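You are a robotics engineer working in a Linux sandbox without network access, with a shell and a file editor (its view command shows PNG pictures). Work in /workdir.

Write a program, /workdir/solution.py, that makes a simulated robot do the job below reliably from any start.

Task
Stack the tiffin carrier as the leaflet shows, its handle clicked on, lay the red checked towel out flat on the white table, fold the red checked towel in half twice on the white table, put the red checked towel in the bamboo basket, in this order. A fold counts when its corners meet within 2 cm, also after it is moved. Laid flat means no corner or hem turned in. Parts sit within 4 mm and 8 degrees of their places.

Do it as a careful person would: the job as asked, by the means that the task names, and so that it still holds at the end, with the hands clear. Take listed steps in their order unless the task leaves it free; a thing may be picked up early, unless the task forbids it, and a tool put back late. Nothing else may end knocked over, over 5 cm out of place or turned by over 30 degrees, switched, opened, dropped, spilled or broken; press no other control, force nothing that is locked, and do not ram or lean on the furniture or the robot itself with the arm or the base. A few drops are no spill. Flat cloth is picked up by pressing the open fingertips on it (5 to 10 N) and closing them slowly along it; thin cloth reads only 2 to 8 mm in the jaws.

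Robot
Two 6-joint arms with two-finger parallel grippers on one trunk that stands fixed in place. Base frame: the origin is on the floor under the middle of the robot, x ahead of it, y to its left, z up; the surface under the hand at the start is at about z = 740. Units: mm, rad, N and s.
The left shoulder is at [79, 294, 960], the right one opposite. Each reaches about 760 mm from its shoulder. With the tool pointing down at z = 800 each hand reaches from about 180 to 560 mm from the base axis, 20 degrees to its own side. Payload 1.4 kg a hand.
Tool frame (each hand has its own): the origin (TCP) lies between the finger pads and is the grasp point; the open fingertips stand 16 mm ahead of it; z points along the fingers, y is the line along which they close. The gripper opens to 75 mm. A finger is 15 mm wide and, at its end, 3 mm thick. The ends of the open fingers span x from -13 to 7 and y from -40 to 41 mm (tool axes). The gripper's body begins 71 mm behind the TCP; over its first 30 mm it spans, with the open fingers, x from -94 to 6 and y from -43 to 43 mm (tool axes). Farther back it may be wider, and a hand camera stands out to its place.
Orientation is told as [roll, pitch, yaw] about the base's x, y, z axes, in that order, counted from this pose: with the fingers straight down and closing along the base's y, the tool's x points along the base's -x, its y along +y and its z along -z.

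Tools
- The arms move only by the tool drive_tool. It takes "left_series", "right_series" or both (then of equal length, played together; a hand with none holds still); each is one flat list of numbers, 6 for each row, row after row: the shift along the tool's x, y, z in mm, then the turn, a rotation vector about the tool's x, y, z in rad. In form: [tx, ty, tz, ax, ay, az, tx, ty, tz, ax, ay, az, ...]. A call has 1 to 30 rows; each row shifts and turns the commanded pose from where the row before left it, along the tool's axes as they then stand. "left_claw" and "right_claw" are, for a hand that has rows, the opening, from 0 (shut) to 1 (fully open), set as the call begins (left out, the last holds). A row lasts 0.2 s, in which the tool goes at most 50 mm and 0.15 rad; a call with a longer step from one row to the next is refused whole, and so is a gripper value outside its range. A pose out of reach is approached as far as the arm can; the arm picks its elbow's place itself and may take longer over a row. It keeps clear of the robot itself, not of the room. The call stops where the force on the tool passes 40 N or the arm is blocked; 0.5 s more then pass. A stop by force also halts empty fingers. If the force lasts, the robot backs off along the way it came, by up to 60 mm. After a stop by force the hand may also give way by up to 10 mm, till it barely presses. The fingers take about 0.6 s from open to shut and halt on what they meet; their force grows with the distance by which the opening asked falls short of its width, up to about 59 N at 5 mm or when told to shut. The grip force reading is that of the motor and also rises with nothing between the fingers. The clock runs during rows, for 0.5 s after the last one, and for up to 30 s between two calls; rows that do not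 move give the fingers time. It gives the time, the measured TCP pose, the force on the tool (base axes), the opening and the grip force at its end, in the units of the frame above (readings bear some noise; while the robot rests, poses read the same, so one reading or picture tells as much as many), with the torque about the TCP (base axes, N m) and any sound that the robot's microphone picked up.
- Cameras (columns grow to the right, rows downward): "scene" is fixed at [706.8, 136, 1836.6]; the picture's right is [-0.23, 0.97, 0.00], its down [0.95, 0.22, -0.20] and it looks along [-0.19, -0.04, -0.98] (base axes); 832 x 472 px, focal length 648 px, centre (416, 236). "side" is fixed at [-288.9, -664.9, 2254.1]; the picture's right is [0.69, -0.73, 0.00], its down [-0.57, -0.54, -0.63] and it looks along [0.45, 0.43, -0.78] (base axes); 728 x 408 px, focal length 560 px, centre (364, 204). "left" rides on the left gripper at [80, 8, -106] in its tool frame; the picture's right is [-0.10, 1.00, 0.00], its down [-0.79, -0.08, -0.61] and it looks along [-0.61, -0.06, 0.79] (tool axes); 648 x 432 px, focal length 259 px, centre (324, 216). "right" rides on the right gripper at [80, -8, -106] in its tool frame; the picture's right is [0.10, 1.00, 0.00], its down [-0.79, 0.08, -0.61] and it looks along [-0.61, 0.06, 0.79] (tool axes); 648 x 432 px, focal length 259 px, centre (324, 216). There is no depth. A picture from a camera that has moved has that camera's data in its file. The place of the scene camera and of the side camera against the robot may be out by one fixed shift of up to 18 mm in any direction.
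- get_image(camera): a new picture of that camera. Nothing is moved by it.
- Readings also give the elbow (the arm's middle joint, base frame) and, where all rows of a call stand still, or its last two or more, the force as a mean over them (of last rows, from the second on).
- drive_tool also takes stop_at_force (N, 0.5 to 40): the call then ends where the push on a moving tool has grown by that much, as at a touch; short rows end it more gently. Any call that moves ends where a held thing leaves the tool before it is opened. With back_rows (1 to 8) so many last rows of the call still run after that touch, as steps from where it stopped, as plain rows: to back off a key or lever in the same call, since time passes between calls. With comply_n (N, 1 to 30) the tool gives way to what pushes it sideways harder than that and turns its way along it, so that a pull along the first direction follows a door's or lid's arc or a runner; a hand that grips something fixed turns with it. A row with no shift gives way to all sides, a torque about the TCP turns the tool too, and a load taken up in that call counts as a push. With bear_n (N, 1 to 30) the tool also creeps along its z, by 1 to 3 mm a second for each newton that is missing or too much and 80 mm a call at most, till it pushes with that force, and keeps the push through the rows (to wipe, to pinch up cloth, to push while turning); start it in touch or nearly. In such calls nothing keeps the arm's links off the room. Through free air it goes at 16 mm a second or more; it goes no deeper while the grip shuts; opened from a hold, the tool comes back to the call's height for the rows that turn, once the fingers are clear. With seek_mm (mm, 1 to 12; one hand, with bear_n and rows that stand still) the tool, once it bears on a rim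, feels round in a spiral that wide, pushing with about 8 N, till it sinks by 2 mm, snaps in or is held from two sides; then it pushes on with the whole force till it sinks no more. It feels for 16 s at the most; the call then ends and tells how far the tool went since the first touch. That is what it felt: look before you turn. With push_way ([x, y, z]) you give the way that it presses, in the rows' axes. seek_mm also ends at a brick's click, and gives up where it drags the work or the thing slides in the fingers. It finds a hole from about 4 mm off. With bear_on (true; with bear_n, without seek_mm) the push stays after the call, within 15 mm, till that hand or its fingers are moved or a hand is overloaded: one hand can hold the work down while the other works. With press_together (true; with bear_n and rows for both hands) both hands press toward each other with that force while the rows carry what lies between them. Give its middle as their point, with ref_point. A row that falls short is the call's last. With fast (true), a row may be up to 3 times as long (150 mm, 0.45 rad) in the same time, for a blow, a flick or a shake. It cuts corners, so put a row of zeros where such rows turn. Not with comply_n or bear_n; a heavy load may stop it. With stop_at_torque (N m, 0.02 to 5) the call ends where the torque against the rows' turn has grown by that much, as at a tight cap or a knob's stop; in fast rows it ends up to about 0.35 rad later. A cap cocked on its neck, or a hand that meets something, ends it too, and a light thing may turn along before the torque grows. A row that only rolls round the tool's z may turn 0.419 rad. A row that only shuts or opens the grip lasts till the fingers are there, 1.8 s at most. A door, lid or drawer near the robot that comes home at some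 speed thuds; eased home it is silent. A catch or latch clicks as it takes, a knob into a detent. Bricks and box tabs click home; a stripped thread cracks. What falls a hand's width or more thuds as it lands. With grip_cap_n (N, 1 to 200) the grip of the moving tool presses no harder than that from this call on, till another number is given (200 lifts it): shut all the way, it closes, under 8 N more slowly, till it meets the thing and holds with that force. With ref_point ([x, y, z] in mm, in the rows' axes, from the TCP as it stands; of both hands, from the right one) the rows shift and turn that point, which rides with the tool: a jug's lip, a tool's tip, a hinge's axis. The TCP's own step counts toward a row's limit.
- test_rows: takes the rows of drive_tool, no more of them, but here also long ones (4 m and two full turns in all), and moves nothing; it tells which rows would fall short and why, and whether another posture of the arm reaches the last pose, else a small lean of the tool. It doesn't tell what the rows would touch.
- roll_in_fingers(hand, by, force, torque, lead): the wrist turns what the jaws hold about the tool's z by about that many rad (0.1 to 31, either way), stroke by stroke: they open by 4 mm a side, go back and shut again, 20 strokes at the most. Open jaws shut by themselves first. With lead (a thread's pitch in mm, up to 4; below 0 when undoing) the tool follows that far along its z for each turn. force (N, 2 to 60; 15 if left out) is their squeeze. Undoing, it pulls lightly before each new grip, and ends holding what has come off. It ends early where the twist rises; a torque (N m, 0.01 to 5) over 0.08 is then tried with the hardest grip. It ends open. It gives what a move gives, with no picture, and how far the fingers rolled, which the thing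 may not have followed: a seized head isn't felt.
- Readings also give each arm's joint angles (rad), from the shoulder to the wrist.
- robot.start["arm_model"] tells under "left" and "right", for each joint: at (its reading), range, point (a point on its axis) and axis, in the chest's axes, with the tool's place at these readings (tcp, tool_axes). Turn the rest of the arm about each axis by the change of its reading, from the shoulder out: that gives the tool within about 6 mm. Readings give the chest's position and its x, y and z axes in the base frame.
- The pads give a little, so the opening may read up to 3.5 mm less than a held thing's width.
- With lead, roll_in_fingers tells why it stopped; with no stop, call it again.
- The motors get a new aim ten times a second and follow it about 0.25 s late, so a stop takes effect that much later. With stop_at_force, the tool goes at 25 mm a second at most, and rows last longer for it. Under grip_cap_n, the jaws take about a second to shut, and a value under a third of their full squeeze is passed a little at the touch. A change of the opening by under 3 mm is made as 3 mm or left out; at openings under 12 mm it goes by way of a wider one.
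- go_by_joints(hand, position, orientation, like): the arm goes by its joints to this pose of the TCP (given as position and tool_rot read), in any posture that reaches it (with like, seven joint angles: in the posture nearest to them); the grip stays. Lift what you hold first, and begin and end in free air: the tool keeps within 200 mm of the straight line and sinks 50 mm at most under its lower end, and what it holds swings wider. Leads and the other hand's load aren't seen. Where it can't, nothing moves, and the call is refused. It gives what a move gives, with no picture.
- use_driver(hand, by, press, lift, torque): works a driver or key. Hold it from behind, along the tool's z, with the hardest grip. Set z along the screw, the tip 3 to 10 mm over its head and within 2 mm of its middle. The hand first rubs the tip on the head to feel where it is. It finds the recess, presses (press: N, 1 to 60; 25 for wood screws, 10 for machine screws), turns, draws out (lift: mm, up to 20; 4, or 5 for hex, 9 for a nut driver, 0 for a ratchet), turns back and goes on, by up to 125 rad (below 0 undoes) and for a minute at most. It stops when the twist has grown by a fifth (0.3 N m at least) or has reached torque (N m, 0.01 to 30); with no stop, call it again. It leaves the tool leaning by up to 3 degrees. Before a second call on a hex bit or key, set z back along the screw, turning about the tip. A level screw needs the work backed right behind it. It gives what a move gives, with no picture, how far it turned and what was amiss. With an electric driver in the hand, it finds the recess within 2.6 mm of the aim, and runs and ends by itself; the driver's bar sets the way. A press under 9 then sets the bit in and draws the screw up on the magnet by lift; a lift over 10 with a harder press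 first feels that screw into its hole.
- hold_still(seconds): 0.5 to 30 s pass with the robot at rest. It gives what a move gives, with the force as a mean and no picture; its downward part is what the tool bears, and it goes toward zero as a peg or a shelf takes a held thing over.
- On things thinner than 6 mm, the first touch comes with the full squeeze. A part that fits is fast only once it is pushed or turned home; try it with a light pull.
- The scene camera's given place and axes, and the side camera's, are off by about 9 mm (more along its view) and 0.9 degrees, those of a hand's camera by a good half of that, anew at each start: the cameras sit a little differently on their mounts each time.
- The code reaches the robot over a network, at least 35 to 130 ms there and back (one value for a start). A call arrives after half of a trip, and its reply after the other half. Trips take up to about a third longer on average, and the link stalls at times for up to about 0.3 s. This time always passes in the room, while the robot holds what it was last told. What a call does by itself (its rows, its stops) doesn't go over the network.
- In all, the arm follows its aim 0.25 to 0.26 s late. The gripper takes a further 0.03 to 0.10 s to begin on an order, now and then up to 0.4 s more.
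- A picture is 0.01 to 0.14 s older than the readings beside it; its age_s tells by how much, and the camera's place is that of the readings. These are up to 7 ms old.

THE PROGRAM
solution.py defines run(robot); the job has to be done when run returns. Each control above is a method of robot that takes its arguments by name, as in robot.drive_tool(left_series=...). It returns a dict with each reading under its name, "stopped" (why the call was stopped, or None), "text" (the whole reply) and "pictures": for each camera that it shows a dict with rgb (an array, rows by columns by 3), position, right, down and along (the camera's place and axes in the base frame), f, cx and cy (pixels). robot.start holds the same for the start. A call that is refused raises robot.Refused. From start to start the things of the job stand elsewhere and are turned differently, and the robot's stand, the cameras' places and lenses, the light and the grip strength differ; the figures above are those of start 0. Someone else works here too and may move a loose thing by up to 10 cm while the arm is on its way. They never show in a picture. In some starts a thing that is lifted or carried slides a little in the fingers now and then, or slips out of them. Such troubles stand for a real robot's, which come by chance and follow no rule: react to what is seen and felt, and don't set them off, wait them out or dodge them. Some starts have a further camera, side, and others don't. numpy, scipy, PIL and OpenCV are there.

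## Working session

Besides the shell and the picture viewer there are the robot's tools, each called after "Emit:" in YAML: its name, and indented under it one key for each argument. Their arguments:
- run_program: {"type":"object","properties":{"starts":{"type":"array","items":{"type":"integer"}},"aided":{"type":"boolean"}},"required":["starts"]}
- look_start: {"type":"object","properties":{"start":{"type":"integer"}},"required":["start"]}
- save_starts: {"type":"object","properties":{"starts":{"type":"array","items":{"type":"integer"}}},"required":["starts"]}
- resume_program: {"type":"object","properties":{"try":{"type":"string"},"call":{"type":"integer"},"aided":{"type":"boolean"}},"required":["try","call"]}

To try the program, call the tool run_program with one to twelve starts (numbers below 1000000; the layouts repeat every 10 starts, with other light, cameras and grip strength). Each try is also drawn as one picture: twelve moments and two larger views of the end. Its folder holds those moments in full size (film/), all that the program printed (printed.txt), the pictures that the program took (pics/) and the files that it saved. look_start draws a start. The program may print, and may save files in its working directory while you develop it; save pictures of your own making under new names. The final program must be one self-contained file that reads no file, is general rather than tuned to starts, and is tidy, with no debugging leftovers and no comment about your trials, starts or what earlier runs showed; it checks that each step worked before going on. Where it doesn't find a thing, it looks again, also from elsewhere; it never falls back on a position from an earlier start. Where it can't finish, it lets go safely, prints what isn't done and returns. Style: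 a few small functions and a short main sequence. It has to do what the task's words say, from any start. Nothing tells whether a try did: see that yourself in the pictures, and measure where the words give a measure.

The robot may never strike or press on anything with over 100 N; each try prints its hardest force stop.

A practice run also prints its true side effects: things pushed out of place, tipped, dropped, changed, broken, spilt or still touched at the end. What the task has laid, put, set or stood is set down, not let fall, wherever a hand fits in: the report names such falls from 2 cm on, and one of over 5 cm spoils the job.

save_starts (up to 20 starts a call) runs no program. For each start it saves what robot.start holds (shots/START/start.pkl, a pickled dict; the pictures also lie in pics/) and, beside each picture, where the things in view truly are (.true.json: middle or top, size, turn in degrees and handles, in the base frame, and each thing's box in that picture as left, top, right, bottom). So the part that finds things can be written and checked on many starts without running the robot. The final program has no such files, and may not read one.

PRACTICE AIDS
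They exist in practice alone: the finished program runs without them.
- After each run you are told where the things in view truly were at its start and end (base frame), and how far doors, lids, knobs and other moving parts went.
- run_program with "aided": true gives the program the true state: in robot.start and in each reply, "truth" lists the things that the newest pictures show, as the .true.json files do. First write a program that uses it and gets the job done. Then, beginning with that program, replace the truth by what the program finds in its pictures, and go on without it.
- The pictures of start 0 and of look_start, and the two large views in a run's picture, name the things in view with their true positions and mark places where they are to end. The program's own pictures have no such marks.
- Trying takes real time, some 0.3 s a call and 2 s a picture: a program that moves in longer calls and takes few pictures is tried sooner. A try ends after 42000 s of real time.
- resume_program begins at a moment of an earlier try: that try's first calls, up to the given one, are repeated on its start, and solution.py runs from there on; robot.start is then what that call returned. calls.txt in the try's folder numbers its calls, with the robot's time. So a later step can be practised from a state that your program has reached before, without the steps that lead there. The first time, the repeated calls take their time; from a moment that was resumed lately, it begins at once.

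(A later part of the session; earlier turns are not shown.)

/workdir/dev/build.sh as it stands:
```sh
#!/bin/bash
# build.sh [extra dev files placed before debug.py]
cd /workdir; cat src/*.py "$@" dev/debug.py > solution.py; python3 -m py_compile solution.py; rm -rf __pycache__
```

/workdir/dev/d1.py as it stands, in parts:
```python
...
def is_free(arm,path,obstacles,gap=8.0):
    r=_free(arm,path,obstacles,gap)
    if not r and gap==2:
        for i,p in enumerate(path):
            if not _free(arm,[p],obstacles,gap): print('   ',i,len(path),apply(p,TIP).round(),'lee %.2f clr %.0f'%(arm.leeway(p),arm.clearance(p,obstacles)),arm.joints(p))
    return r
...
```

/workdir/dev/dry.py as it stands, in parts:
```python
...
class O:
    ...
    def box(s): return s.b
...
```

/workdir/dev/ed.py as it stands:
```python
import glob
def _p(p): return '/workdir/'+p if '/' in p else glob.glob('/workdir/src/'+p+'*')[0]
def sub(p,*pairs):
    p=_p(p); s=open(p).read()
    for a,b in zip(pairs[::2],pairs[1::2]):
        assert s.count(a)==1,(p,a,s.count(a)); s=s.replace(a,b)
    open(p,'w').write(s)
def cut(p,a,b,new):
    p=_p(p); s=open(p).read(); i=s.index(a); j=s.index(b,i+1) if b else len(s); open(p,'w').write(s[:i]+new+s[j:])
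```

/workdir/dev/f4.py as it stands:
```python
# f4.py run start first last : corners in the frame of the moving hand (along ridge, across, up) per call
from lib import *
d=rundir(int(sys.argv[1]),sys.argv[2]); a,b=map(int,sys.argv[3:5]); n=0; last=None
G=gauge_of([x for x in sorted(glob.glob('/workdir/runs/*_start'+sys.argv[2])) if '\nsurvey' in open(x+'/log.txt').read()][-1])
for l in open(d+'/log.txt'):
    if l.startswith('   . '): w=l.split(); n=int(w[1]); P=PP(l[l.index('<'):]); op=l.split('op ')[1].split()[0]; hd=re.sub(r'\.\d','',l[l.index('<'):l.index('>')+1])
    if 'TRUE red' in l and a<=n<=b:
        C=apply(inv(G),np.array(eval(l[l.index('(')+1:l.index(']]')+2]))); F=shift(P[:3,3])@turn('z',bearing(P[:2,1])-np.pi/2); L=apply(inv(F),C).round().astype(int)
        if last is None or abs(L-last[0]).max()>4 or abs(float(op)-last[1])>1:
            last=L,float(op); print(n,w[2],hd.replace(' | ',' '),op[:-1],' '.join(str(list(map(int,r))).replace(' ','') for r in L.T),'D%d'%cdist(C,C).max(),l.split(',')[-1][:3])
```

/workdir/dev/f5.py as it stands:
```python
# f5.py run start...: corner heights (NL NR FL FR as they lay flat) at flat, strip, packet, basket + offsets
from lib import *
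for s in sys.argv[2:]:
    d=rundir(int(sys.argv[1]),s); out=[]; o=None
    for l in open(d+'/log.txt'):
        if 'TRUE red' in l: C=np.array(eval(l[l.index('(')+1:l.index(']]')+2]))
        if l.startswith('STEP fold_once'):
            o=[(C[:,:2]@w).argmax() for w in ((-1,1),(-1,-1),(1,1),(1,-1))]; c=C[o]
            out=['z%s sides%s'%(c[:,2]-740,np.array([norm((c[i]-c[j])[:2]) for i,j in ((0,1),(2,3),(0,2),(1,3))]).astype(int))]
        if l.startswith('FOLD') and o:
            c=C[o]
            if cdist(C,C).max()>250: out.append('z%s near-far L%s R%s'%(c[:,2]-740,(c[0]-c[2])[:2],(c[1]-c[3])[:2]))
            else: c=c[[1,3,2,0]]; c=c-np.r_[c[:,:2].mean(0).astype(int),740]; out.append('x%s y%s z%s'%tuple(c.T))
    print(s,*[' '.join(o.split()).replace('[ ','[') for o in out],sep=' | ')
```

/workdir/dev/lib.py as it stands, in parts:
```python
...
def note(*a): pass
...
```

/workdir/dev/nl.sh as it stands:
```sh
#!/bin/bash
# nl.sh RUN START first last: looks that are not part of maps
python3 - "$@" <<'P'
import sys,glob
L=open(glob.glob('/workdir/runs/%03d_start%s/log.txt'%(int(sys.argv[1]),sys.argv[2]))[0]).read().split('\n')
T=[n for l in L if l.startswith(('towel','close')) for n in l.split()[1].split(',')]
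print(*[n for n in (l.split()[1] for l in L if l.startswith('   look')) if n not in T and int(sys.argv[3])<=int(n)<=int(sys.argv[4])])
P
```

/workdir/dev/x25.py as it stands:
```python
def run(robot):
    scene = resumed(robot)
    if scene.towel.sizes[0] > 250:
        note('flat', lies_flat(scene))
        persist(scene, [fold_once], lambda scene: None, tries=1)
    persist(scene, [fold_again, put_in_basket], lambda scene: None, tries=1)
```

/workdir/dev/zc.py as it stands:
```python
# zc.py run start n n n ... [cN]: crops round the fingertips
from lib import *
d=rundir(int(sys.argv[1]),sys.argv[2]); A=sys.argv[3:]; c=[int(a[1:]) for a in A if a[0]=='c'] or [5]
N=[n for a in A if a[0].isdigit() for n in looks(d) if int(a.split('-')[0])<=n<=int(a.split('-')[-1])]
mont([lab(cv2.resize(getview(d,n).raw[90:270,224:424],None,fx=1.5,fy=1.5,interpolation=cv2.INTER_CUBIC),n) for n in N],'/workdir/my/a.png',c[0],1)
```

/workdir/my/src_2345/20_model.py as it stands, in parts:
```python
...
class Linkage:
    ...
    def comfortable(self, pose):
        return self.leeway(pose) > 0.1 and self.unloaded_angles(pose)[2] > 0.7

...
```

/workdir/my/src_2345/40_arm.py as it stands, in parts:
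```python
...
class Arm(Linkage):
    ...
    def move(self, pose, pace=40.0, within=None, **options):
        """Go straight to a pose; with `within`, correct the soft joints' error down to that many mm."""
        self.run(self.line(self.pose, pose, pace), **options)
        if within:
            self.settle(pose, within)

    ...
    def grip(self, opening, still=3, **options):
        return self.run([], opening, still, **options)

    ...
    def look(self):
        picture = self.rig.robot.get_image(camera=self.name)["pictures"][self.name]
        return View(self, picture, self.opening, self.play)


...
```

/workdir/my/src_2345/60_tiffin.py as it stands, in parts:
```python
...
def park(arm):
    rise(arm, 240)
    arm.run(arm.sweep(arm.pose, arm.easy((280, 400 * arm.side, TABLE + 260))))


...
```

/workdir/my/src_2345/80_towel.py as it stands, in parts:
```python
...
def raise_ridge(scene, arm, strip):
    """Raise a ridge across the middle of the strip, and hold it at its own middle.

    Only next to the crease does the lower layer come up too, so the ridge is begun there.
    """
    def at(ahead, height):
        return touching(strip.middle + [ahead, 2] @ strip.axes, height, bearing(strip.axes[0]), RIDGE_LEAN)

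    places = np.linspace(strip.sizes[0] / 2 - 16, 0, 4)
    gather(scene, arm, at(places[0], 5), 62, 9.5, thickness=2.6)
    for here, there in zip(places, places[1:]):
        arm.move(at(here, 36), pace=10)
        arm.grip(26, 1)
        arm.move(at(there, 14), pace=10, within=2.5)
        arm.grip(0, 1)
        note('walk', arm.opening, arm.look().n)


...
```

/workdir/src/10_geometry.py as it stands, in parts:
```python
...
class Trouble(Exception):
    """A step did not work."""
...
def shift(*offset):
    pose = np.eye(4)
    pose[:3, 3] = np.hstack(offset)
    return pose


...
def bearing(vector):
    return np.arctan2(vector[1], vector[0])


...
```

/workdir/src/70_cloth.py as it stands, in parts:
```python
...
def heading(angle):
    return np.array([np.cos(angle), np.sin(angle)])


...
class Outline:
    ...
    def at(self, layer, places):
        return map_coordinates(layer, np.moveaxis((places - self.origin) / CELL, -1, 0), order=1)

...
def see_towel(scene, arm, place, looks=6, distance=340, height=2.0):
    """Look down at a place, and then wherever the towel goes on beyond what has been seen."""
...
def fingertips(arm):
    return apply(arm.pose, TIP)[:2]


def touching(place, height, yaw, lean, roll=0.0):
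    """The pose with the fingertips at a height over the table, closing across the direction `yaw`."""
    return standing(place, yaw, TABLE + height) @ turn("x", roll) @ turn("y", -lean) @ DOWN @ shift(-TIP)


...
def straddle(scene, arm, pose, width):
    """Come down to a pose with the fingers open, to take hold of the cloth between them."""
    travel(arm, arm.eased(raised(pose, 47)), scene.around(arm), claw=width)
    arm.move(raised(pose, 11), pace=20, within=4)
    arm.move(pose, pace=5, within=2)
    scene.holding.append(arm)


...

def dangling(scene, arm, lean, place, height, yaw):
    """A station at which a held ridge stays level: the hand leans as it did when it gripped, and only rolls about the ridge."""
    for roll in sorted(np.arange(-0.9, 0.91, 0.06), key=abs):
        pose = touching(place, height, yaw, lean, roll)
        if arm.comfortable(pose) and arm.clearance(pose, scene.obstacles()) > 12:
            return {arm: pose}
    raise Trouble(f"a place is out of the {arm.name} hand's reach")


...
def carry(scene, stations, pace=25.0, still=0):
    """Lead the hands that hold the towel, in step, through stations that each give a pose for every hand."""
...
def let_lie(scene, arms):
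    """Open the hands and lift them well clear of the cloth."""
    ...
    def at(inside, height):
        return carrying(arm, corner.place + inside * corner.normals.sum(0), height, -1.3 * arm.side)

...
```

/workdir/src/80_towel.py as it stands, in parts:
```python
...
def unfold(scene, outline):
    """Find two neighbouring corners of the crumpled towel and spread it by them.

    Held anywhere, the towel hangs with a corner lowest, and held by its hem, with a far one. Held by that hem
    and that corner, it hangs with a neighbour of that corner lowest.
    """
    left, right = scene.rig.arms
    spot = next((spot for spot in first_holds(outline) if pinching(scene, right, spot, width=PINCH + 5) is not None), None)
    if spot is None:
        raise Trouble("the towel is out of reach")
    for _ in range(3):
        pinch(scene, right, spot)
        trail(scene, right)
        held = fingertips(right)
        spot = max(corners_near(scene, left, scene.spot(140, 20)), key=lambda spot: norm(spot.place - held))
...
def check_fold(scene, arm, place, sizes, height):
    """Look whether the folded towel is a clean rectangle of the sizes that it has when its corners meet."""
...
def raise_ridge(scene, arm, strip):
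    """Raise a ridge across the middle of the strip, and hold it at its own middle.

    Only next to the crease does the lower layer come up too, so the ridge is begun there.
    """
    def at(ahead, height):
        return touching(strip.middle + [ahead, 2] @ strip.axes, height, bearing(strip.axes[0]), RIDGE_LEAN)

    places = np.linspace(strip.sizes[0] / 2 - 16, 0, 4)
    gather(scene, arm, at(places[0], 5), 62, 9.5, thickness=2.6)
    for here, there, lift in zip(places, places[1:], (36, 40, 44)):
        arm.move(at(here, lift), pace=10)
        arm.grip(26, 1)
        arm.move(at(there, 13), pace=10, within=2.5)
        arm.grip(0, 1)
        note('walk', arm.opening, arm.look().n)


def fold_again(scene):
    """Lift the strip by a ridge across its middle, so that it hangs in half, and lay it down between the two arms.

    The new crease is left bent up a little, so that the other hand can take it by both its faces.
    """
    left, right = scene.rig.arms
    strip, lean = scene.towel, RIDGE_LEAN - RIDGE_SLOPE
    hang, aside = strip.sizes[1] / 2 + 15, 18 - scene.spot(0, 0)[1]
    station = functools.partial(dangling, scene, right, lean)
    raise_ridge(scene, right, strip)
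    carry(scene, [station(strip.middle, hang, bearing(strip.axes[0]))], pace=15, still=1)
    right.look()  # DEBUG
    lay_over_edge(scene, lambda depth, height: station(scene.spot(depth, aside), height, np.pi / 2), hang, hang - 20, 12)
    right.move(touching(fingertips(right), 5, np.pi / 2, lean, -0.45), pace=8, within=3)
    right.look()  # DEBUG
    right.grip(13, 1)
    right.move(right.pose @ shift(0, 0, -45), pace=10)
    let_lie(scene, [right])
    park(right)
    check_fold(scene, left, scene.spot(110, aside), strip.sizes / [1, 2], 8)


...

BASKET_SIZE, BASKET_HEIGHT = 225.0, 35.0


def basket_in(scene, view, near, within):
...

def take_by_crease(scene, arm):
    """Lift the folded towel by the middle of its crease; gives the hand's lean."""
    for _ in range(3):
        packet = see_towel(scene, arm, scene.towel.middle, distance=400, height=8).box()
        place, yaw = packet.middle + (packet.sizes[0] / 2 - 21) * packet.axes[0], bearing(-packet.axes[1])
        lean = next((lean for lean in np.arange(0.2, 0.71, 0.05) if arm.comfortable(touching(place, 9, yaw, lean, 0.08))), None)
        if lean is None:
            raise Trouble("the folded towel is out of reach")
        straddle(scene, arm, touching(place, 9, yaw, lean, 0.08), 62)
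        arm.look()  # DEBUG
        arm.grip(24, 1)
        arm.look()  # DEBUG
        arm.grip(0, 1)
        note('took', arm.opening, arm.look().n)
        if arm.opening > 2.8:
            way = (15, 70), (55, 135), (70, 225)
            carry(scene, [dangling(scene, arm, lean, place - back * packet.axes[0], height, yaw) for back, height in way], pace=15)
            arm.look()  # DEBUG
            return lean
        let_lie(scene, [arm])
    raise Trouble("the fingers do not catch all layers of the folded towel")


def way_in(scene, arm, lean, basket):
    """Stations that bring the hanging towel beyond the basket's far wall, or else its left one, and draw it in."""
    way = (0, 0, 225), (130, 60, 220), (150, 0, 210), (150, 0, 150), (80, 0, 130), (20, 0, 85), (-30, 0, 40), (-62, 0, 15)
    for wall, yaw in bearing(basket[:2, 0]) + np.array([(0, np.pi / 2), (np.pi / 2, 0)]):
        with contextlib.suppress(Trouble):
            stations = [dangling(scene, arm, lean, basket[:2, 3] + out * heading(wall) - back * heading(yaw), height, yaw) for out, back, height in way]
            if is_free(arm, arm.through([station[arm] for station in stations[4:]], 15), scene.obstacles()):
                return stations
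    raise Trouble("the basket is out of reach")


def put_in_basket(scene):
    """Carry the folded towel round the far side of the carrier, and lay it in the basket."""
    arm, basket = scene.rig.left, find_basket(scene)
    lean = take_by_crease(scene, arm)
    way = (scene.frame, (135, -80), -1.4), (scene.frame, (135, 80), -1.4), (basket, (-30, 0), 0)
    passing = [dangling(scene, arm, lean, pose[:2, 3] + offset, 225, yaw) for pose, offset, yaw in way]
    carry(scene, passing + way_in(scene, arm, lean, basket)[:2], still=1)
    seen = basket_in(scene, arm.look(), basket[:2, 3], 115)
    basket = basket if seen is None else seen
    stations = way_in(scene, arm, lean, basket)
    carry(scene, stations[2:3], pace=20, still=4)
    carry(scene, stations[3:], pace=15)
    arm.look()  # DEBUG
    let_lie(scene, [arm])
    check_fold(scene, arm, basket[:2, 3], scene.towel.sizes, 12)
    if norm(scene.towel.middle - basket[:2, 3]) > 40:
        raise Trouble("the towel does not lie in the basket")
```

```bash
cd /workdir/dev; python3 f5.py 48 69; grep "STEP\|FOLD\|gather\|walk\|^flat\|^basket\|^took" ../runs/048_start69/log.txt | cut -c1-150; python3 f4.py 48 69 690 804 | cut -c1-150 | tail -22
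```

```text
69 | z[10 1 1 1] sides[332 336 332 338] | z[11 3 1 1] near-far L[-2 -9] R[0 -3] | x[9 -2 -6 0] y[-4 -2 -1 6] z[1 1 4 15] | x[5 14 5 -21] y[14 3 4 -21] z[8 6 5 5]
flat True
STEP fold_once
gather right <518.6 -233.1 759.0 | y91.1 p0.0 r0.0> 46.00 2.80 635
gather left <519.7 59.2 759.7 | y-87.7 p-13.8 r0.0> 46.00 2.50 651
FOLD [439.0,-91.8] [171.4,333.4] [168.3,334.8] 5.45 (0.81 0.79 0.84 0.80)
STEP fold_again
gather right <507.9 -89.2 761.7 | y0.4 p-20.1 r0.0> 62 4.20 674
walk 3.00 679
walk 3.50 684
walk 4.00 691
FOLD [426.2,11.3] [170.7,166.2] [171.4,166.7] 5.33 (0.86 0.79 0.16 0.07)
STEP put_in_basket
basket 0.72 <466.0 460.0 740.0 | y2.0 p0.0 r0.0>
took 2.00 734
took 6.00 751
basket 0.41 <472.0 458.0 740.0 | y2.0 p0.0 r0.0>
FOLD [476.9,473.0] [162.0,175.5] [170.7,166.2] 6.20 (0.00 0.70 0.79 0.16)
694 r <268 17 919 y89 p-5 r0> 4.0 [-48,-53,-60,-41] [35,2,-1,47] [-145,-143,-138,-132] D52 953
695 r <483 25 759 y91 p-6 r-10> 4.0 [-87,-88,-88,-74] [128,123,114,126] [-14,-18,-18,-6] D21 789
696 r <490 28 749 y93 p-6 r-27> 4.0 [-92,-92,-93,-84] [125,121,111,122] [-5,-9,-9,5] D19 783
702 r <485 27 748 y92 p-5 r-26> 4.0 [-92,-92,-93,-84] [121,117,106,118] [-4,-7,-7,7] D20 783
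706 r <484 26 746 y92 p-5 r-26> 12.8 [-91,-92,-92,-84] [123,118,108,120] [-3,-6,-6,8] D20 786
707 r <452 6 761 y91 p-1 r-22> 13.0 [-72,-73,-75,-65] [119,115,104,115] [-18,-21,-21,-7] D20 786
708 r <450 7 761 y92 p-2 r-21> 20.0 [-73,-74,-77,-66] [117,113,102,113] [-17,-20,-20,-6] D20 786
709 r <449 7 870 y92 p-2 r-21> 20.0 [-74,-75,-77,-67] [116,112,101,110] [-126,-129,-129,-115] D19 758
731 l <489 6 747 y-96 p-11 r4> 23.8 [88,88,88,81] [-148,-144,-133,-138] [-3,-6,-6,9] D17 760
733 l <491 5 747 y-96 p-11 r4> 2.0 [87,88,89,82] [-152,-148,-137,-126] [-4,-7,-7,8] D29 768
735 l <490 6 747 y-95 p-11 r4> 20.0 [88,89,90,83] [-152,-148,-136,-126] [-4,-7,-7,8] D28 765
736 l <491 5 862 y-95 p-11 r4> 20.0 [87,88,89,82] [-153,-149,-138,-127] [-119,-122,-122,-107] D28 759
746 l <491 4 747 y-95 p-11 r4> 62.0 [85,86,87,81] [-153,-149,-138,-127] [-4,-7,-7,8] D28 759
748 l <491 4 748 y-95 p-11 r4> 24.0 [85,86,87,81] [-153,-149,-138,-128] [-3,-7,-7,8] D28 761
750 l <491 4 750 y-95 p-11 r4> 6.0 [84,86,87,80] [-153,-150,-139,-128] [-5,-9,-9,5] D27 765
752 l <417 8 955 y-96 p-10 r5> 2.5 [75,84,83,54] [-23,-16,4,-37] [-165,-161,-166,-136] D58 970
754 l <438 458 964 y6 p-11 r-0> 2.5 [66,76,81,47] [-41,-35,-20,-50] [-165,-161,-165,-134] D54 981
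755 l <594 405 961 y96 p-10 r-23> 2.5 [61,70,73,43] [-43,-34,-20,-54] [-166,-163,-168,-133] D56 976
757 l <470 602 937 y-2 p-10 r23> 2.5 [54,67,59,38] [-23,-17,-1,-34] [-170,-165,-172,-141] D50 951
758 l <481 411 768 y2 p-13 r-0> 2.5 [77,86,78,50] [142,140,152,118] [-24,-23,-21,-24] D43 785
760 l <482 409 768 y2 p-13 r-1> 19.5 [77,86,77,50] [145,144,155,121] [-24,-23,-21,-24] D43 785
761 l <477 408 869 y2 p-12 r-2> 19.5 [82,90,82,55] [146,145,156,122] [-124,-124,-122,-124] D43 776
```

```bash
cd /workdir/dev && python3 zc.py 48 69 $(./nl.sh 48 69 552 568) $(./nl.sh 48 69 700 753) c6;  sed -n 28,50p ../runs/048_start69/log.txt | cut -c1-110
```

```text
close 551 ([676.7,72.0] 0.91) ([351.3,69.9] 0.76) ([348.0,-251.4] 0.22)
   . 552 l t740 n6 <386.4 35.1 781.7 | y-74.4 p0.8 r-0.3> F [1.4,-2.0,-0.5] op 0.00
   . 553 l t741 n3 <375.7 41.8 751.5 | y-74.6 p-0.1 r-0.0> F [1.0,-1.3,0.7] op 0.00
   . 554 l t742 n1 <375.1 42.6 749.5 | y-74.6 p-0.0 r-0.0> F [-2.4,1.1,0.9] op 0.00
   look 555 left
   . 556 l t743 n2 <363.9 52.8 745.7 | y-74.6 p-0.0 r-0.1> F [2.4,-2.8,0.1] op 0.00
   . 557 l t744 n1 <364.3 53.0 746.0 | y-74.6 p0.0 r-0.1> F [0.3,-0.1,-0.5] op 0.00
   look 558 left
   . 559 l t745 n2 <354.7 65.1 745.9 | y-74.6 p0.3 r-0.3> F [0.9,-2.0,-0.7] op 0.00
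      TRUE red checked towel ([[672,74,741],[677,-262,741],[340,-265,741],[341,68,749]],1,749)
      TRUE red checked towel ([[672,74,741],[677,-262,741],[340,-265,741],[342,68,750]],1,750)
   look 560 left
   . 561 l t746 n2 <356.8 63.2 741.4 | y-74.3 p-0.7 r0.3> F [-2.7,0.5,3.9] op 0.00
      TRUE red checked towel ([[672,74,741],[677,-262,741],[340,-265,741],[339,70,741]],1,746)
   look 562 left
   . 563 l t748 n3 <350.9 73.4 789.8 | y-74.3 p0.3 r-0.2> F [1.4,-1.4,-0.8] op 0.00
      TRUE red checked towel ([[672,74,741],[677,-262,741],[340,-265,741],[342,67,750]],1,750)
   . 564 l t749 n6 <372.4 34.1 852.0 | y-39.7 p5.5 r0.4> F [-4.7,4.2,-1.3] op 0.00
   look 565 left
close 565 ([675.8,74.0] 0.93) ([348.0,67.0] 0.79) ([348.0,-252.4] 0.27)
   . 566 l t752 n8 <608.3 74.8 834.4 | y-21.7 p-34.2 r-0.3> F [-2.6,1.8,0.9] op 0.00
   look 567 left
close 567 ([676.5,71.5] 0.92) ([685.2,-264.4] 0.07)
```

View /workdir/my/a.png

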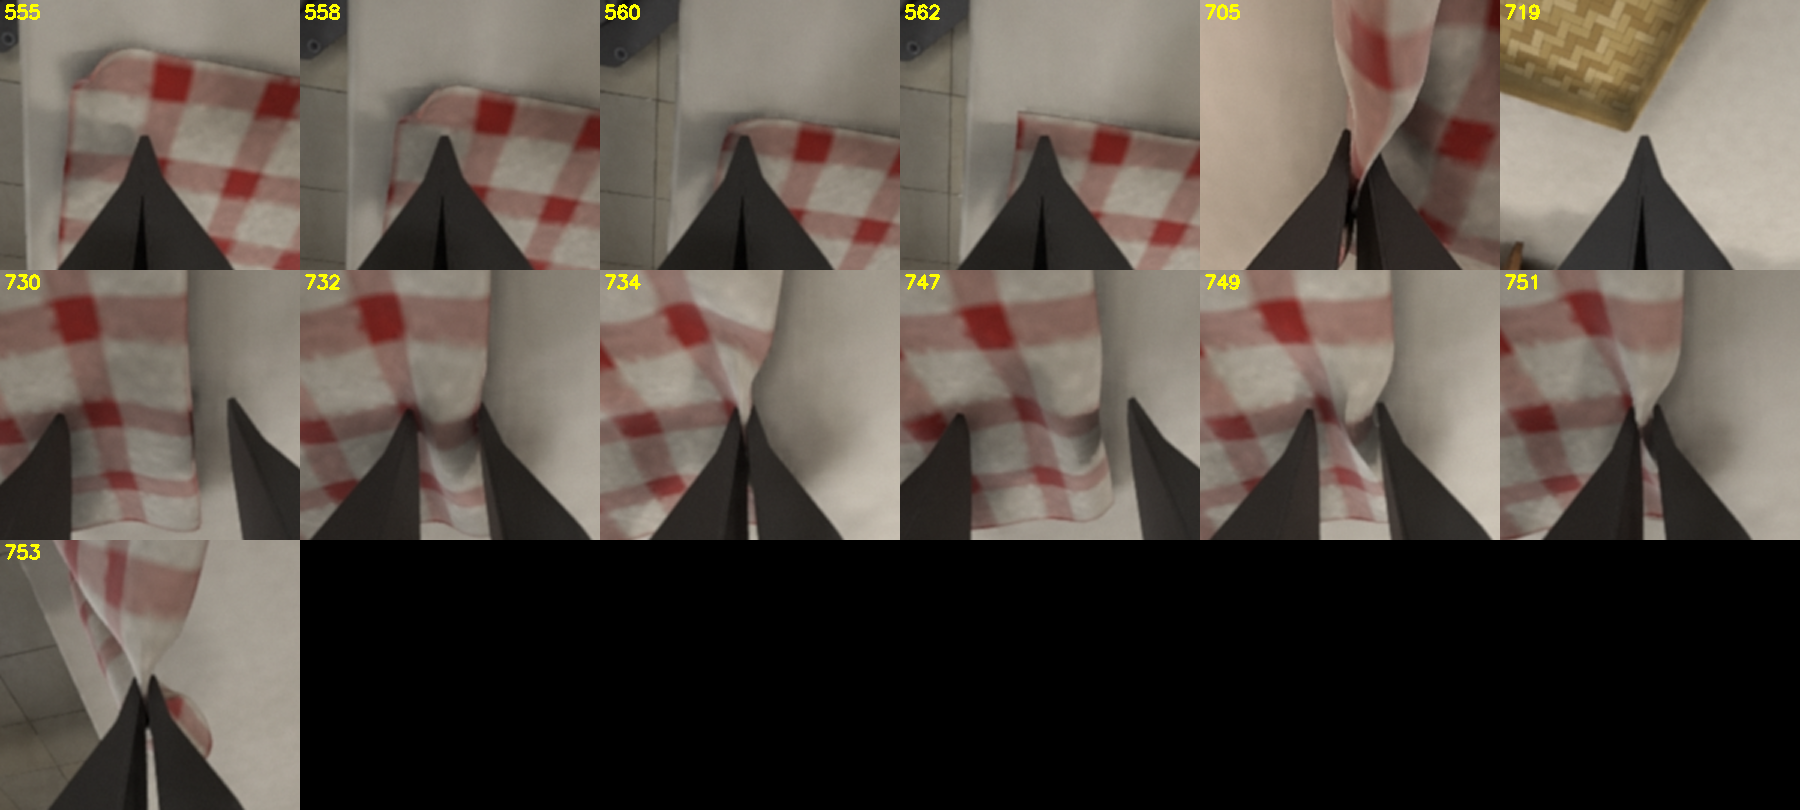

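```bash
cd /workdir/dev && cat > e.py <<'E'
from ed import *
sub('80_towel','''    for here, there, lift in zip(places, places[1:], (36, 40, 44)):
        arm.move(at(here, lift), pace=10)''','''    for here, there in zip(places, places[1:]):
        arm.move(at(here, 36), pace=10)''','at(there, 13)','at(there, 14)','strip.sizes[1] / 2 + 15','strip.sizes[1] / 2 + 19')
cut('80_towel','    right.move(touching(fingertips(right), 5','    park(right)\n    check_fold(scene, left','''    leave_lip(scene, right, lean)
''')
cut('80_towel','def fold_again(','    left, right = scene','''def leave_lip(scene, arm, lean):
    """Let go of the crease with its very edge bent up, so that it can be taken again by both its faces."""
    start = fingertips(arm)

    def go(ahead, height, roll):
        arm.move(touching(start + [ahead, 0], height, np.pi / 2, lean, roll), pace=8, within=3)
        arm.look()  # DEBUG

    go(-3, 17, -0.2)
    arm.grip(12, 1)
    go(-5, 27, -0.2)
    arm.grip(0, 1)
    go(10, 11, -0.55)
    arm.grip(13, 1)
    arm.move(arm.pose @ shift(0, 0, -35), pace=10)
    arm.look()  # DEBUG
    let_lie(scene, [arm])


def fold_again(scene):
    """Lift the strip by a ridge across its middle, so that it hangs in half, and lay it down between the two arms."""
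''')
sub('80_towel','(packet.sizes[0] / 2 - 21)','(packet.sizes[0] / 2 - 12)','if arm.comfortable(touching(place, 9, yaw, lean, 0.08))','if arm.comfortable(touching(place, 9, yaw, lean, 0.15))','touching(place, 9, yaw, lean, 0.08), 62)','touching(place, 9, yaw, lean, 0.15), 46)')
E
python3 e.py; python3 dry.py 2>&1 | cut -c1-200 | grep :; ./build.sh dev/resume.py dev/x25.py
```

```text
(no output)
```

Emit:
resume_program:
  try: "042_start65"
  call: 554
  aided: true

```text
start 65: the program ran to its end; ended at 915 s after 93 calls; force stops 0; side effects: none; picture: runs/049_start65/film.png
truly, at the start (base frame, mm): tiffin frame middle [416.0, 352.0, 831.0], turned -90.0 degrees; rice tier middle [466.0, 29.0, 766.0], turned 1.0 degrees; rendang tier middle [439.0, 195.0, 766.0], turned 175.0 degrees; green bean tier middle [569.0, 353.0, 766.0], turned -97.0 degrees; tiffin lid middle [642.0, 22.0, 753.0], turned 119.0 degrees; tiffin handle middle [580.0, 185.0, 749.0], turned -99.0 degrees; red checked towel middle [466.0, -245.0, 760.0], its own corners [[522.0, -164.0, 751.0], [500.0, -269.0, 741.0], [382.0, -347.0, 741.0], [472.0, -179.0, 741.0]], 20% lying open; white table top [737.0, 340.0, 740.0], turned -90.0 degrees; towel basket top [479.0, 593.0, 744.0], turned -92.0 degrees
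truly, at the end (base frame, mm): tiffin frame middle [416.0, 351.0, 831.0], turned -90.0 degrees; rice tier middle [415.0, 350.0, 770.0], turned 90.0 degrees; rendang tier middle [415.0, 350.0, 816.0], turned -89.0 degrees; green bean tier middle [415.0, 350.0, 862.0], turned -89.0 degrees; tiffin lid middle [417.0, 352.0, 895.0], turned 114.0 degrees; tiffin handle middle [416.0, 351.0, 923.0], turned 91.0 degrees; red checked towel middle [500.0, 594.0, 748.0], its own corners [[586.0, 672.0, 755.0], [571.0, 675.0, 745.0], [586.0, 664.0, 746.0], [587.0, 665.0, 748.0]], 26% lying open; white table top [737.0, 340.0, 740.0], turned -90.0 degrees; towel basket top [479.0, 593.0, 744.0], turned -92.0 degrees; bamboo basket middle [479.0, 593.0, 757.0], turned -92.0 degrees
```

```bash
cd /workdir/dev; grep "FOLD\|^took\|TROUB" ../runs/049_start65/log.txt | cut -c1-150; python3 f4.py 49 65 579 804 | cut -c1-150 | tail -24;  python3 zc.py 49 65 $(./nl.sh 49 65 584 753) c6
```

```text
FOLD [424.0,21.6] [168.6,162.4] [165.0,166.4] 18.39 (0.01 0.84 0.00 0.06)
took 5.70 631
FOLD [491.6,583.8] [165.8,170.0] [168.6,162.4] 4.90 (0.74 0.07 0.87 0.07)
581 r <420 -39 929 y-0 p-6 r0> 3.5 [-78,-73,-71,-74] [8,-36,-10,-1] [-146,-144,-153,-153] D44 952
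581 r <420 -39 929 y-0 p-6 r0> 3.5 [-76,-76,-73,-75] [16,-30,-5,3] [-146,-143,-152,-152] D46 952
583 r <243 18 924 y88 p-4 r0> 3.5 [-67,-63,-63,-66] [10,-42,-14,-3] [-145,-141,-151,-151] D52 951
584 r <462 25 763 y90 p-7 r-3> 3.5 [-82,-87,-78,-81] [144,128,138,143] [-14,-23,-21,-21] D19 787
585 r <463 23 755 y91 p-5 r-11> 3.5 [-86,-90,-81,-84] [134,117,127,133] [-7,-15,-13,-13] D19 787
588 r <461 24 755 y91 p-5 r-12> 11.6 [-86,-90,-81,-84] [132,116,125,131] [-6,-14,-13,-12] D18 782
590 r <456 23 764 y91 p-5 r-11> 11.6 [-85,-89,-80,-83] [127,111,121,126] [-15,-24,-22,-22] D18 785
593 r <457 26 769 y90 p-5 r-11> 3.2 [-89,-93,-84,-87] [128,112,122,127] [-19,-28,-26,-26] D18 785
594 r <474 28 755 y92 p-5 r-31> 3.0 [-85,-90,-81,-84] [137,121,130,136] [-5,-14,-12,-12] D19 771
603 r <471 24 747 y93 p-4 r-31> 13.2 [-79,-85,-76,-78] [136,120,129,135] [2,-7,-5,-5] D19 776
604 r <452 15 766 y93 p-3 r-30> 13.2 [-68,-74,-65,-68] [121,104,113,119] [-17,-26,-25,-24] D20 782
606 r <450 14 765 y93 p-3 r-29> 20.2 [-67,-73,-64,-67] [120,103,112,118] [-16,-25,-24,-23] D20 783
607 r <450 13 873 y92 p-3 r-29> 20.2 [-66,-72,-63,-65] [116,102,111,116] [-124,-133,-131,-131] D17 761
628 l <495 18 749 y-94 p-11 r8> 24.3 [82,87,78,81] [-157,-142,-152,-157] [1,-8,-6,-6] D17 759
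630 l <496 18 748 y-95 p-11 r9> 5.7 [80,87,78,80] [-157,-143,-152,-157] [2,-8,-6,-6] D18 763
632 l <427 22 957 y-94 p-10 r6> 2.7 [63,64,61,60] [-17,23,14,-4] [-159,-163,-168,-169] D40 967
632 l <427 22 957 y-94 p-10 r6> 2.7 [61,65,63,59] [-22,17,6,-9] [-159,-164,-168,-169] D39 967
634 l <437 578 965 y3 p-11 r8> 2.4 [68,61,58,56] [-29,7,-3,-18] [-162,-168,-173,-172] D37 971
635 l <585 517 960 y92 p-9 r-30> 2.7 [71,67,63,64] [-13,3,-9,-13] [-161,-170,-173,-171] D18 966
635 l <585 517 960 y92 p-9 r-30> 2.7 [77,71,67,68] [-21,-5,-14,-19] [-159,-169,-172,-169] D19 966
637 l <621 575 951 y95 p-8 r-42> 2.7 [68,62,61,62] [-21,-10,-22,-24] [-160,-172,-172,-169] D17 955
638 l <418 589 757 y87 p-11 r-2> 2.7 [83,85,75,76] [-151,-135,-151,-152] [-4,-12,-12,-10] D19 770
640 l <414 588 755 y87 p-11 r-1> 19.7 [84,86,76,77] [-154,-139,-154,-155] [0,-10,-9,-8] D18 765
641 l <410 586 856 y87 p-10 r-0> 19.7 [86,89,78,79] [-158,-143,-159,-160] [-102,-112,-111,-109] D19 764
```

View /workdir/my/a.png

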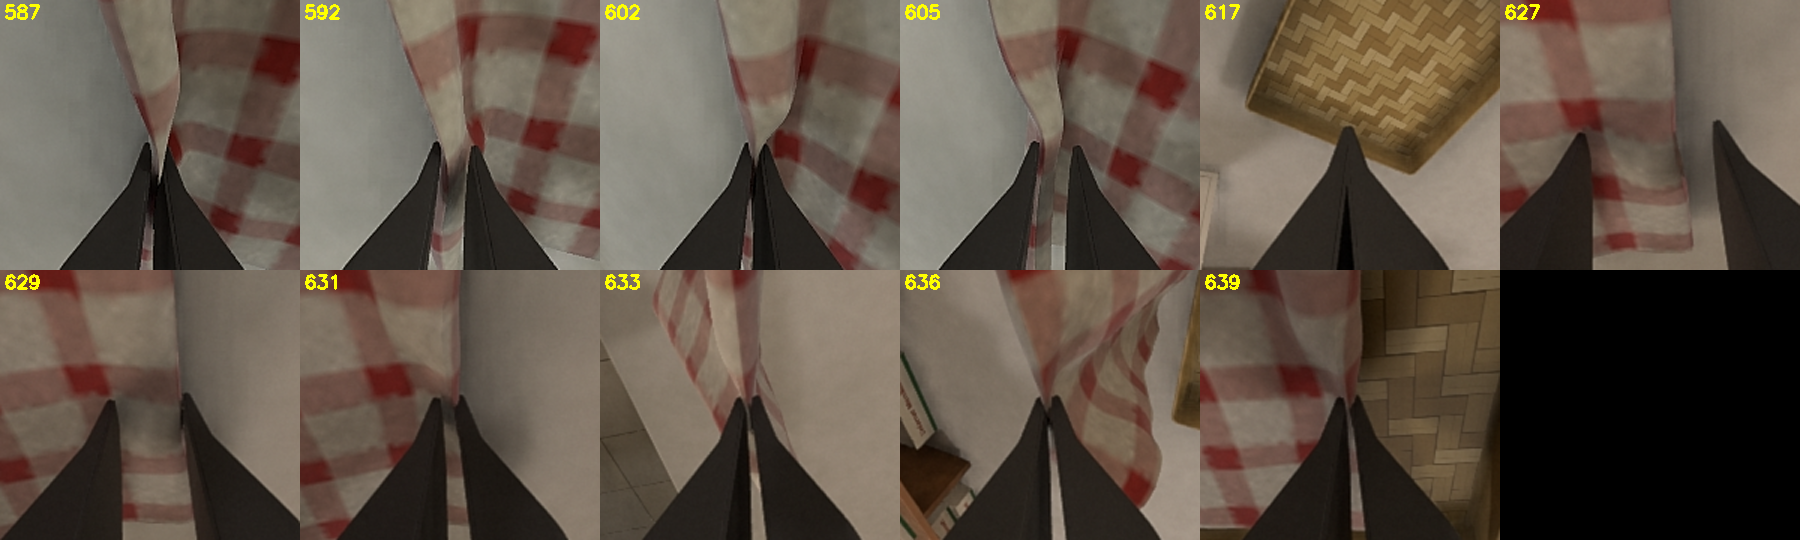

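```bash
cd /workdir/dev && cat > e.py <<'E'
from ed import *
sub('80_towel','''    for here, there in zip(places, places[1:]):
''','''    for here, there, height in zip(places, places[1:], (14, 14, 18)):
''','at(there, 14)','at(there, height)','strip.sizes[1] / 2 + 19','strip.sizes[1] / 2 + 21','hang, hang - 20, 12)','hang, hang - 55, 10)')
cut('80_towel','    def go(ahead','    arm.grip(13, 1)','''    for ahead, roll, within in ((0, -0.2, 3), (25, -0.2, 3), (35, -0.6, None)):
        arm.move(touching(start + [ahead, 0], 6, np.pi / 2, lean, roll), pace=8, within=within)
        arm.look()  # DEBUG
''')
sub('80_towel','    start = fingertips(arm)\n\n','    start = fingertips(arm)\n','"""Let go of the crease with its very edge bent up, so that it can be taken again by both its faces."""',
 '"""Draw the layers even, and let go of the crease with its edge bent up, so that it can be taken again by both its faces."""')
cut('80_towel','def take_by_crease(','def way_in','''def take_by_crease(scene, arm):
    """Catch the folded towel by the lip of its crease, stand it up, grip deeper and lift it."""
    for _ in range(3):
        packet = see_towel(scene, arm, scene.towel.middle, distance=400, height=8).box()
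        place, yaw = packet.middle + (packet.sizes[0] / 2 - 16) * packet.axes[0], bearing(-packet.axes[1])
        poses = (touching(place, 9, yaw, lean, roll) for roll in (0.22, 0.15, 0.08) for lean in np.arange(BASKET_LEAN, 0.61, 0.05))
        pose = next(filter(arm.comfortable, poses), None)
        if pose is None:
            raise Trouble("the folded towel is out of reach")
        straddle(scene, arm, pose, 50)
        arm.look()  # DEBUG
        arm.grip(24, 1)
        arm.look()  # DEBUG
        arm.grip(0, 1)
        note('took', arm.opening, arm.look().n)
        if arm.opening > 1:
            stations = [dangling(scene, arm, BASKET_LEAN, place - back * packet.axes[0], height, yaw)
                        for back, height in ((14, 28), (16, 14), (25, 70), (55, 135), (70, 225))]
            arm.move(stations[0][arm], pace=8, within=3)
            arm.grip(13, 1)
            arm.move(stations[1][arm], pace=8, within=3)
            arm.grip(0, 1)
            note('took', arm.opening, arm.look().n)
            carry(scene, stations[2:], pace=15)
            arm.look()  # DEBUG
            return
        let_lie(scene, [arm])
    raise Trouble("the fingers do not catch the folded towel")


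''')
cut('80_towel','def way_in','            if is_free(arm, arm.through','''def way_in(scene, arm, basket):
    """Stations that bring the hanging towel beyond the basket's far wall, or else its left one, and draw it in."""
    way = (0, 0, 225), (130, 60, 220), (150, 0, 205), (150, 0, 140), (80, 0, 120), (20, 0, 70), (-35, 0, 20), (-70, 0, 13)
    for wall, yaw in bearing(basket[:2, 0]) + np.array([(0, np.pi / 2), (np.pi / 2, 0)]):
        with contextlib.suppress(Trouble):
            stations = [dangling(scene, arm, BASKET_LEAN, basket[:2, 3] + out * heading(wall) - back * heading(yaw), height, yaw,
                                 0.54 * np.sign(wall - yaw) * (out != 0)) for out, back, height in way]
''')
sub('80_towel','BASKET_SIZE, BASKET_HEIGHT = 225.0, 35.0\n','BASKET_SIZE, BASKET_HEIGHT = 225.0, 35.0\nBASKET_LEAN = 0.2       # how far the hand leans along the crease on the way to the basket\n',
'    lean = take_by_crease','    take_by_crease','dangling(scene, arm, lean, pose[:2, 3]','dangling(scene, arm, BASKET_LEAN, pose[:2, 3]','way_in(scene, arm, lean, basket)[:2]','way_in(scene, arm, basket)[:2]','= way_in(scene, arm, lean, basket)','= way_in(scene, arm, basket)')
sub('70_cloth','def dangling(scene, arm, lean, place, height, yaw):','def dangling(scene, arm, lean, place, height, yaw, best_roll=0.0):','key=abs):\n        pose = touching','key=lambda roll: abs(roll - best_roll)):\n        pose = touching')
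E
python3 e.py; python3 dry.py 2>&1 | cut -c1-200 | grep :; ./build.sh dev/resume.py dev/x25.py
```

```text
(no output)
```

Emit:
resume_program:
  try: "042_start65"
  call: 554
  aided: true

```text
start 65: the program ran to its end; ended at 910 s after 96 calls; force stops 0; side effects: none; picture: runs/050_start65/film.png
truly, at the start (base frame, mm): tiffin frame middle [416.0, 352.0, 831.0], turned -90.0 degrees; rice tier middle [466.0, 29.0, 766.0], turned 1.0 degrees; rendang tier middle [439.0, 195.0, 766.0], turned 175.0 degrees; green bean tier middle [569.0, 353.0, 766.0], turned -97.0 degrees; tiffin lid middle [642.0, 22.0, 753.0], turned 119.0 degrees; tiffin handle middle [580.0, 185.0, 749.0], turned -99.0 degrees; red checked towel middle [466.0, -245.0, 760.0], its own corners [[522.0, -164.0, 751.0], [500.0, -269.0, 741.0], [382.0, -347.0, 741.0], [472.0, -179.0, 741.0]], 20% lying open; white table top [737.0, 340.0, 740.0], turned -90.0 degrees; towel basket top [479.0, 593.0, 744.0], turned -92.0 degrees
truly, at the end (base frame, mm): tiffin frame middle [416.0, 351.0, 831.0], turned -90.0 degrees; rice tier middle [415.0, 350.0, 770.0], turned 90.0 degrees; rendang tier middle [415.0, 350.0, 816.0], turned -89.0 degrees; green bean tier middle [415.0, 350.0, 862.0], turned -89.0 degrees; tiffin lid middle [417.0, 352.0, 895.0], turned 114.0 degrees; tiffin handle middle [416.0, 351.0, 923.0], turned 91.0 degrees; red checked towel middle [493.0, 573.0, 753.0], its own corners [[566.0, 634.0, 745.0], [588.0, 601.0, 745.0], [587.0, 590.0, 768.0], [588.0, 589.0, 776.0]], 25% lying open; white table top [737.0, 340.0, 740.0], turned -90.0 degrees; towel basket top [479.0, 593.0, 744.0], turned -92.0 degrees; bamboo basket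 middle [479.0, 593.0, 757.0], turned -92.0 degrees
```

```bash
cd /workdir/dev; grep "FOLD\|^took\|TROUB" ../runs/050_start65/log.txt | cut -c1-150; python3 f4.py 50 65 579 804 | cut -c1-150 | tail -24;  python3 zc.py 50 65 $(./nl.sh 50 65 584 753) c7
```

```text
FOLD [412.3,-1.4] [166.8,165.1] [165.0,166.4] 19.65 (0.04 0.85 0.00 0.11)
took 3.00 628
took 1.90 634
FOLD [486.7,561.0] [165.2,174.6] [166.8,165.1] 27.15 (0.04 0.05 0.09 0.00)
582 r <244 16 925 y88 p-5 r0> 3.2 [-57,-39,-45,-51] [-5,-56,-40,-16] [-149,-144,-154,-156] D54 950
583 r <429 25 760 y91 p-6 r-0> 3.2 [-86,-90,-85,-84] [140,126,134,140] [-14,-20,-20,-19] D15 784
584 r <435 25 750 y91 p-6 r-11> 3.2 [-91,-94,-90,-89] [127,112,120,127] [-4,-9,-9,-8] D16 781
596 r <453 24 747 y91 p-5 r-11> 3.2 [-96,-98,-95,-95] [128,113,121,128] [-1,-6,-6,-5] D15 780
598 r <476 24 743 y92 p-5 r-37> 3.2 [-105,-106,-103,-104] [113,98,107,113] [2,-2,-2,-2] D15 792
600 r <476 23 742 y92 p-4 r-37> 13.2 [-105,-106,-103,-104] [115,98,108,115] [5,-1,-1,0] D18 795
601 r <448 6 746 y92 p-2 r-34> 13.2 [-94,-98,-94,-94] [115,98,107,114] [1,-5,-5,-4] D18 792
603 r <448 8 746 y92 p-3 r-34> 20.2 [-96,-100,-97,-95] [116,99,108,115] [0,-6,-6,-5] D18 784
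604 r <444 7 849 y92 p-2 r-32> 20.2 [-95,-98,-95,-94] [112,96,105,112] [-100,-108,-107,-107] D18 760
623 l <480 0 749 y-90 p-11 r13> 50.2 [83,87,84,83] [-151,-135,-144,-151] [0,-8,-7,-7] D18 760
625 l <480 0 749 y-90 p-11 r12> 24.3 [82,87,83,82] [-151,-135,-144,-151] [0,-8,-7,-7] D18 759
627 l <480 0 749 y-90 p-11 r12> 3.0 [82,87,83,82] [-152,-136,-145,-152] [0,-8,-7,-7] D18 761
629 l <465 0 765 y-87 p-11 r0> 2.7 [84,89,84,84] [-139,-123,-132,-138] [-17,-25,-24,-24] D18 775
630 l <464 0 764 y-87 p-11 r0> 12.7 [84,89,85,84] [-137,-122,-131,-137] [-15,-23,-22,-22] D17 771
631 l <464 -0 757 y-87 p-11 r-0> 13.0 [83,88,83,83] [-138,-123,-132,-138] [-8,-16,-16,-16] D17 770
633 l <463 0 753 y-87 p-11 r-0> 1.9 [93,96,94,93] [-126,-108,-114,-124] [-7,-13,-12,-13] D19 789
635 l <411 1 955 y-88 p-10 r5> 1.9 [30,17,17,25] [20,37,23,1] [-159,-169,-171,-173] D36 970
635 l <411 1 955 y-88 p-10 r5> 1.9 [29,18,17,25] [24,43,28,6] [-158,-167,-169,-172] D37 971
637 l <436 579 968 y-3 p-12 r10> 1.9 [27,14,11,19] [25,46,27,7] [-162,-174,-178,-181] D39 976
638 l <587 518 967 y93 p-9 r-32> 1.6 [28,11,8,4] [6,21,3,-15] [-164,-178,-183,-184] D37 977
640 l <615 572 939 y94 p-8 r-40> 1.6 [26,6,1,-3] [-6,14,-6,-23] [-164,-180,-184,-184] D39 953
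641 l <413 593 762 y93 p-10 r-35> 1.6 [42,12,1,0] [-134,-159,-159,-161] [-17,-17,7,14] D58 809
643 l <408 590 758 y93 p-9 r-34> 19.7 [45,13,2,1] [-141,-165,-164,-165] [-13,-13,10,18] D58 795
644 l <404 588 859 y93 p-9 r-32> 19.7 [45,13,2,1] [-146,-169,-169,-170] [-115,-115,-92,-84] D58 792
```

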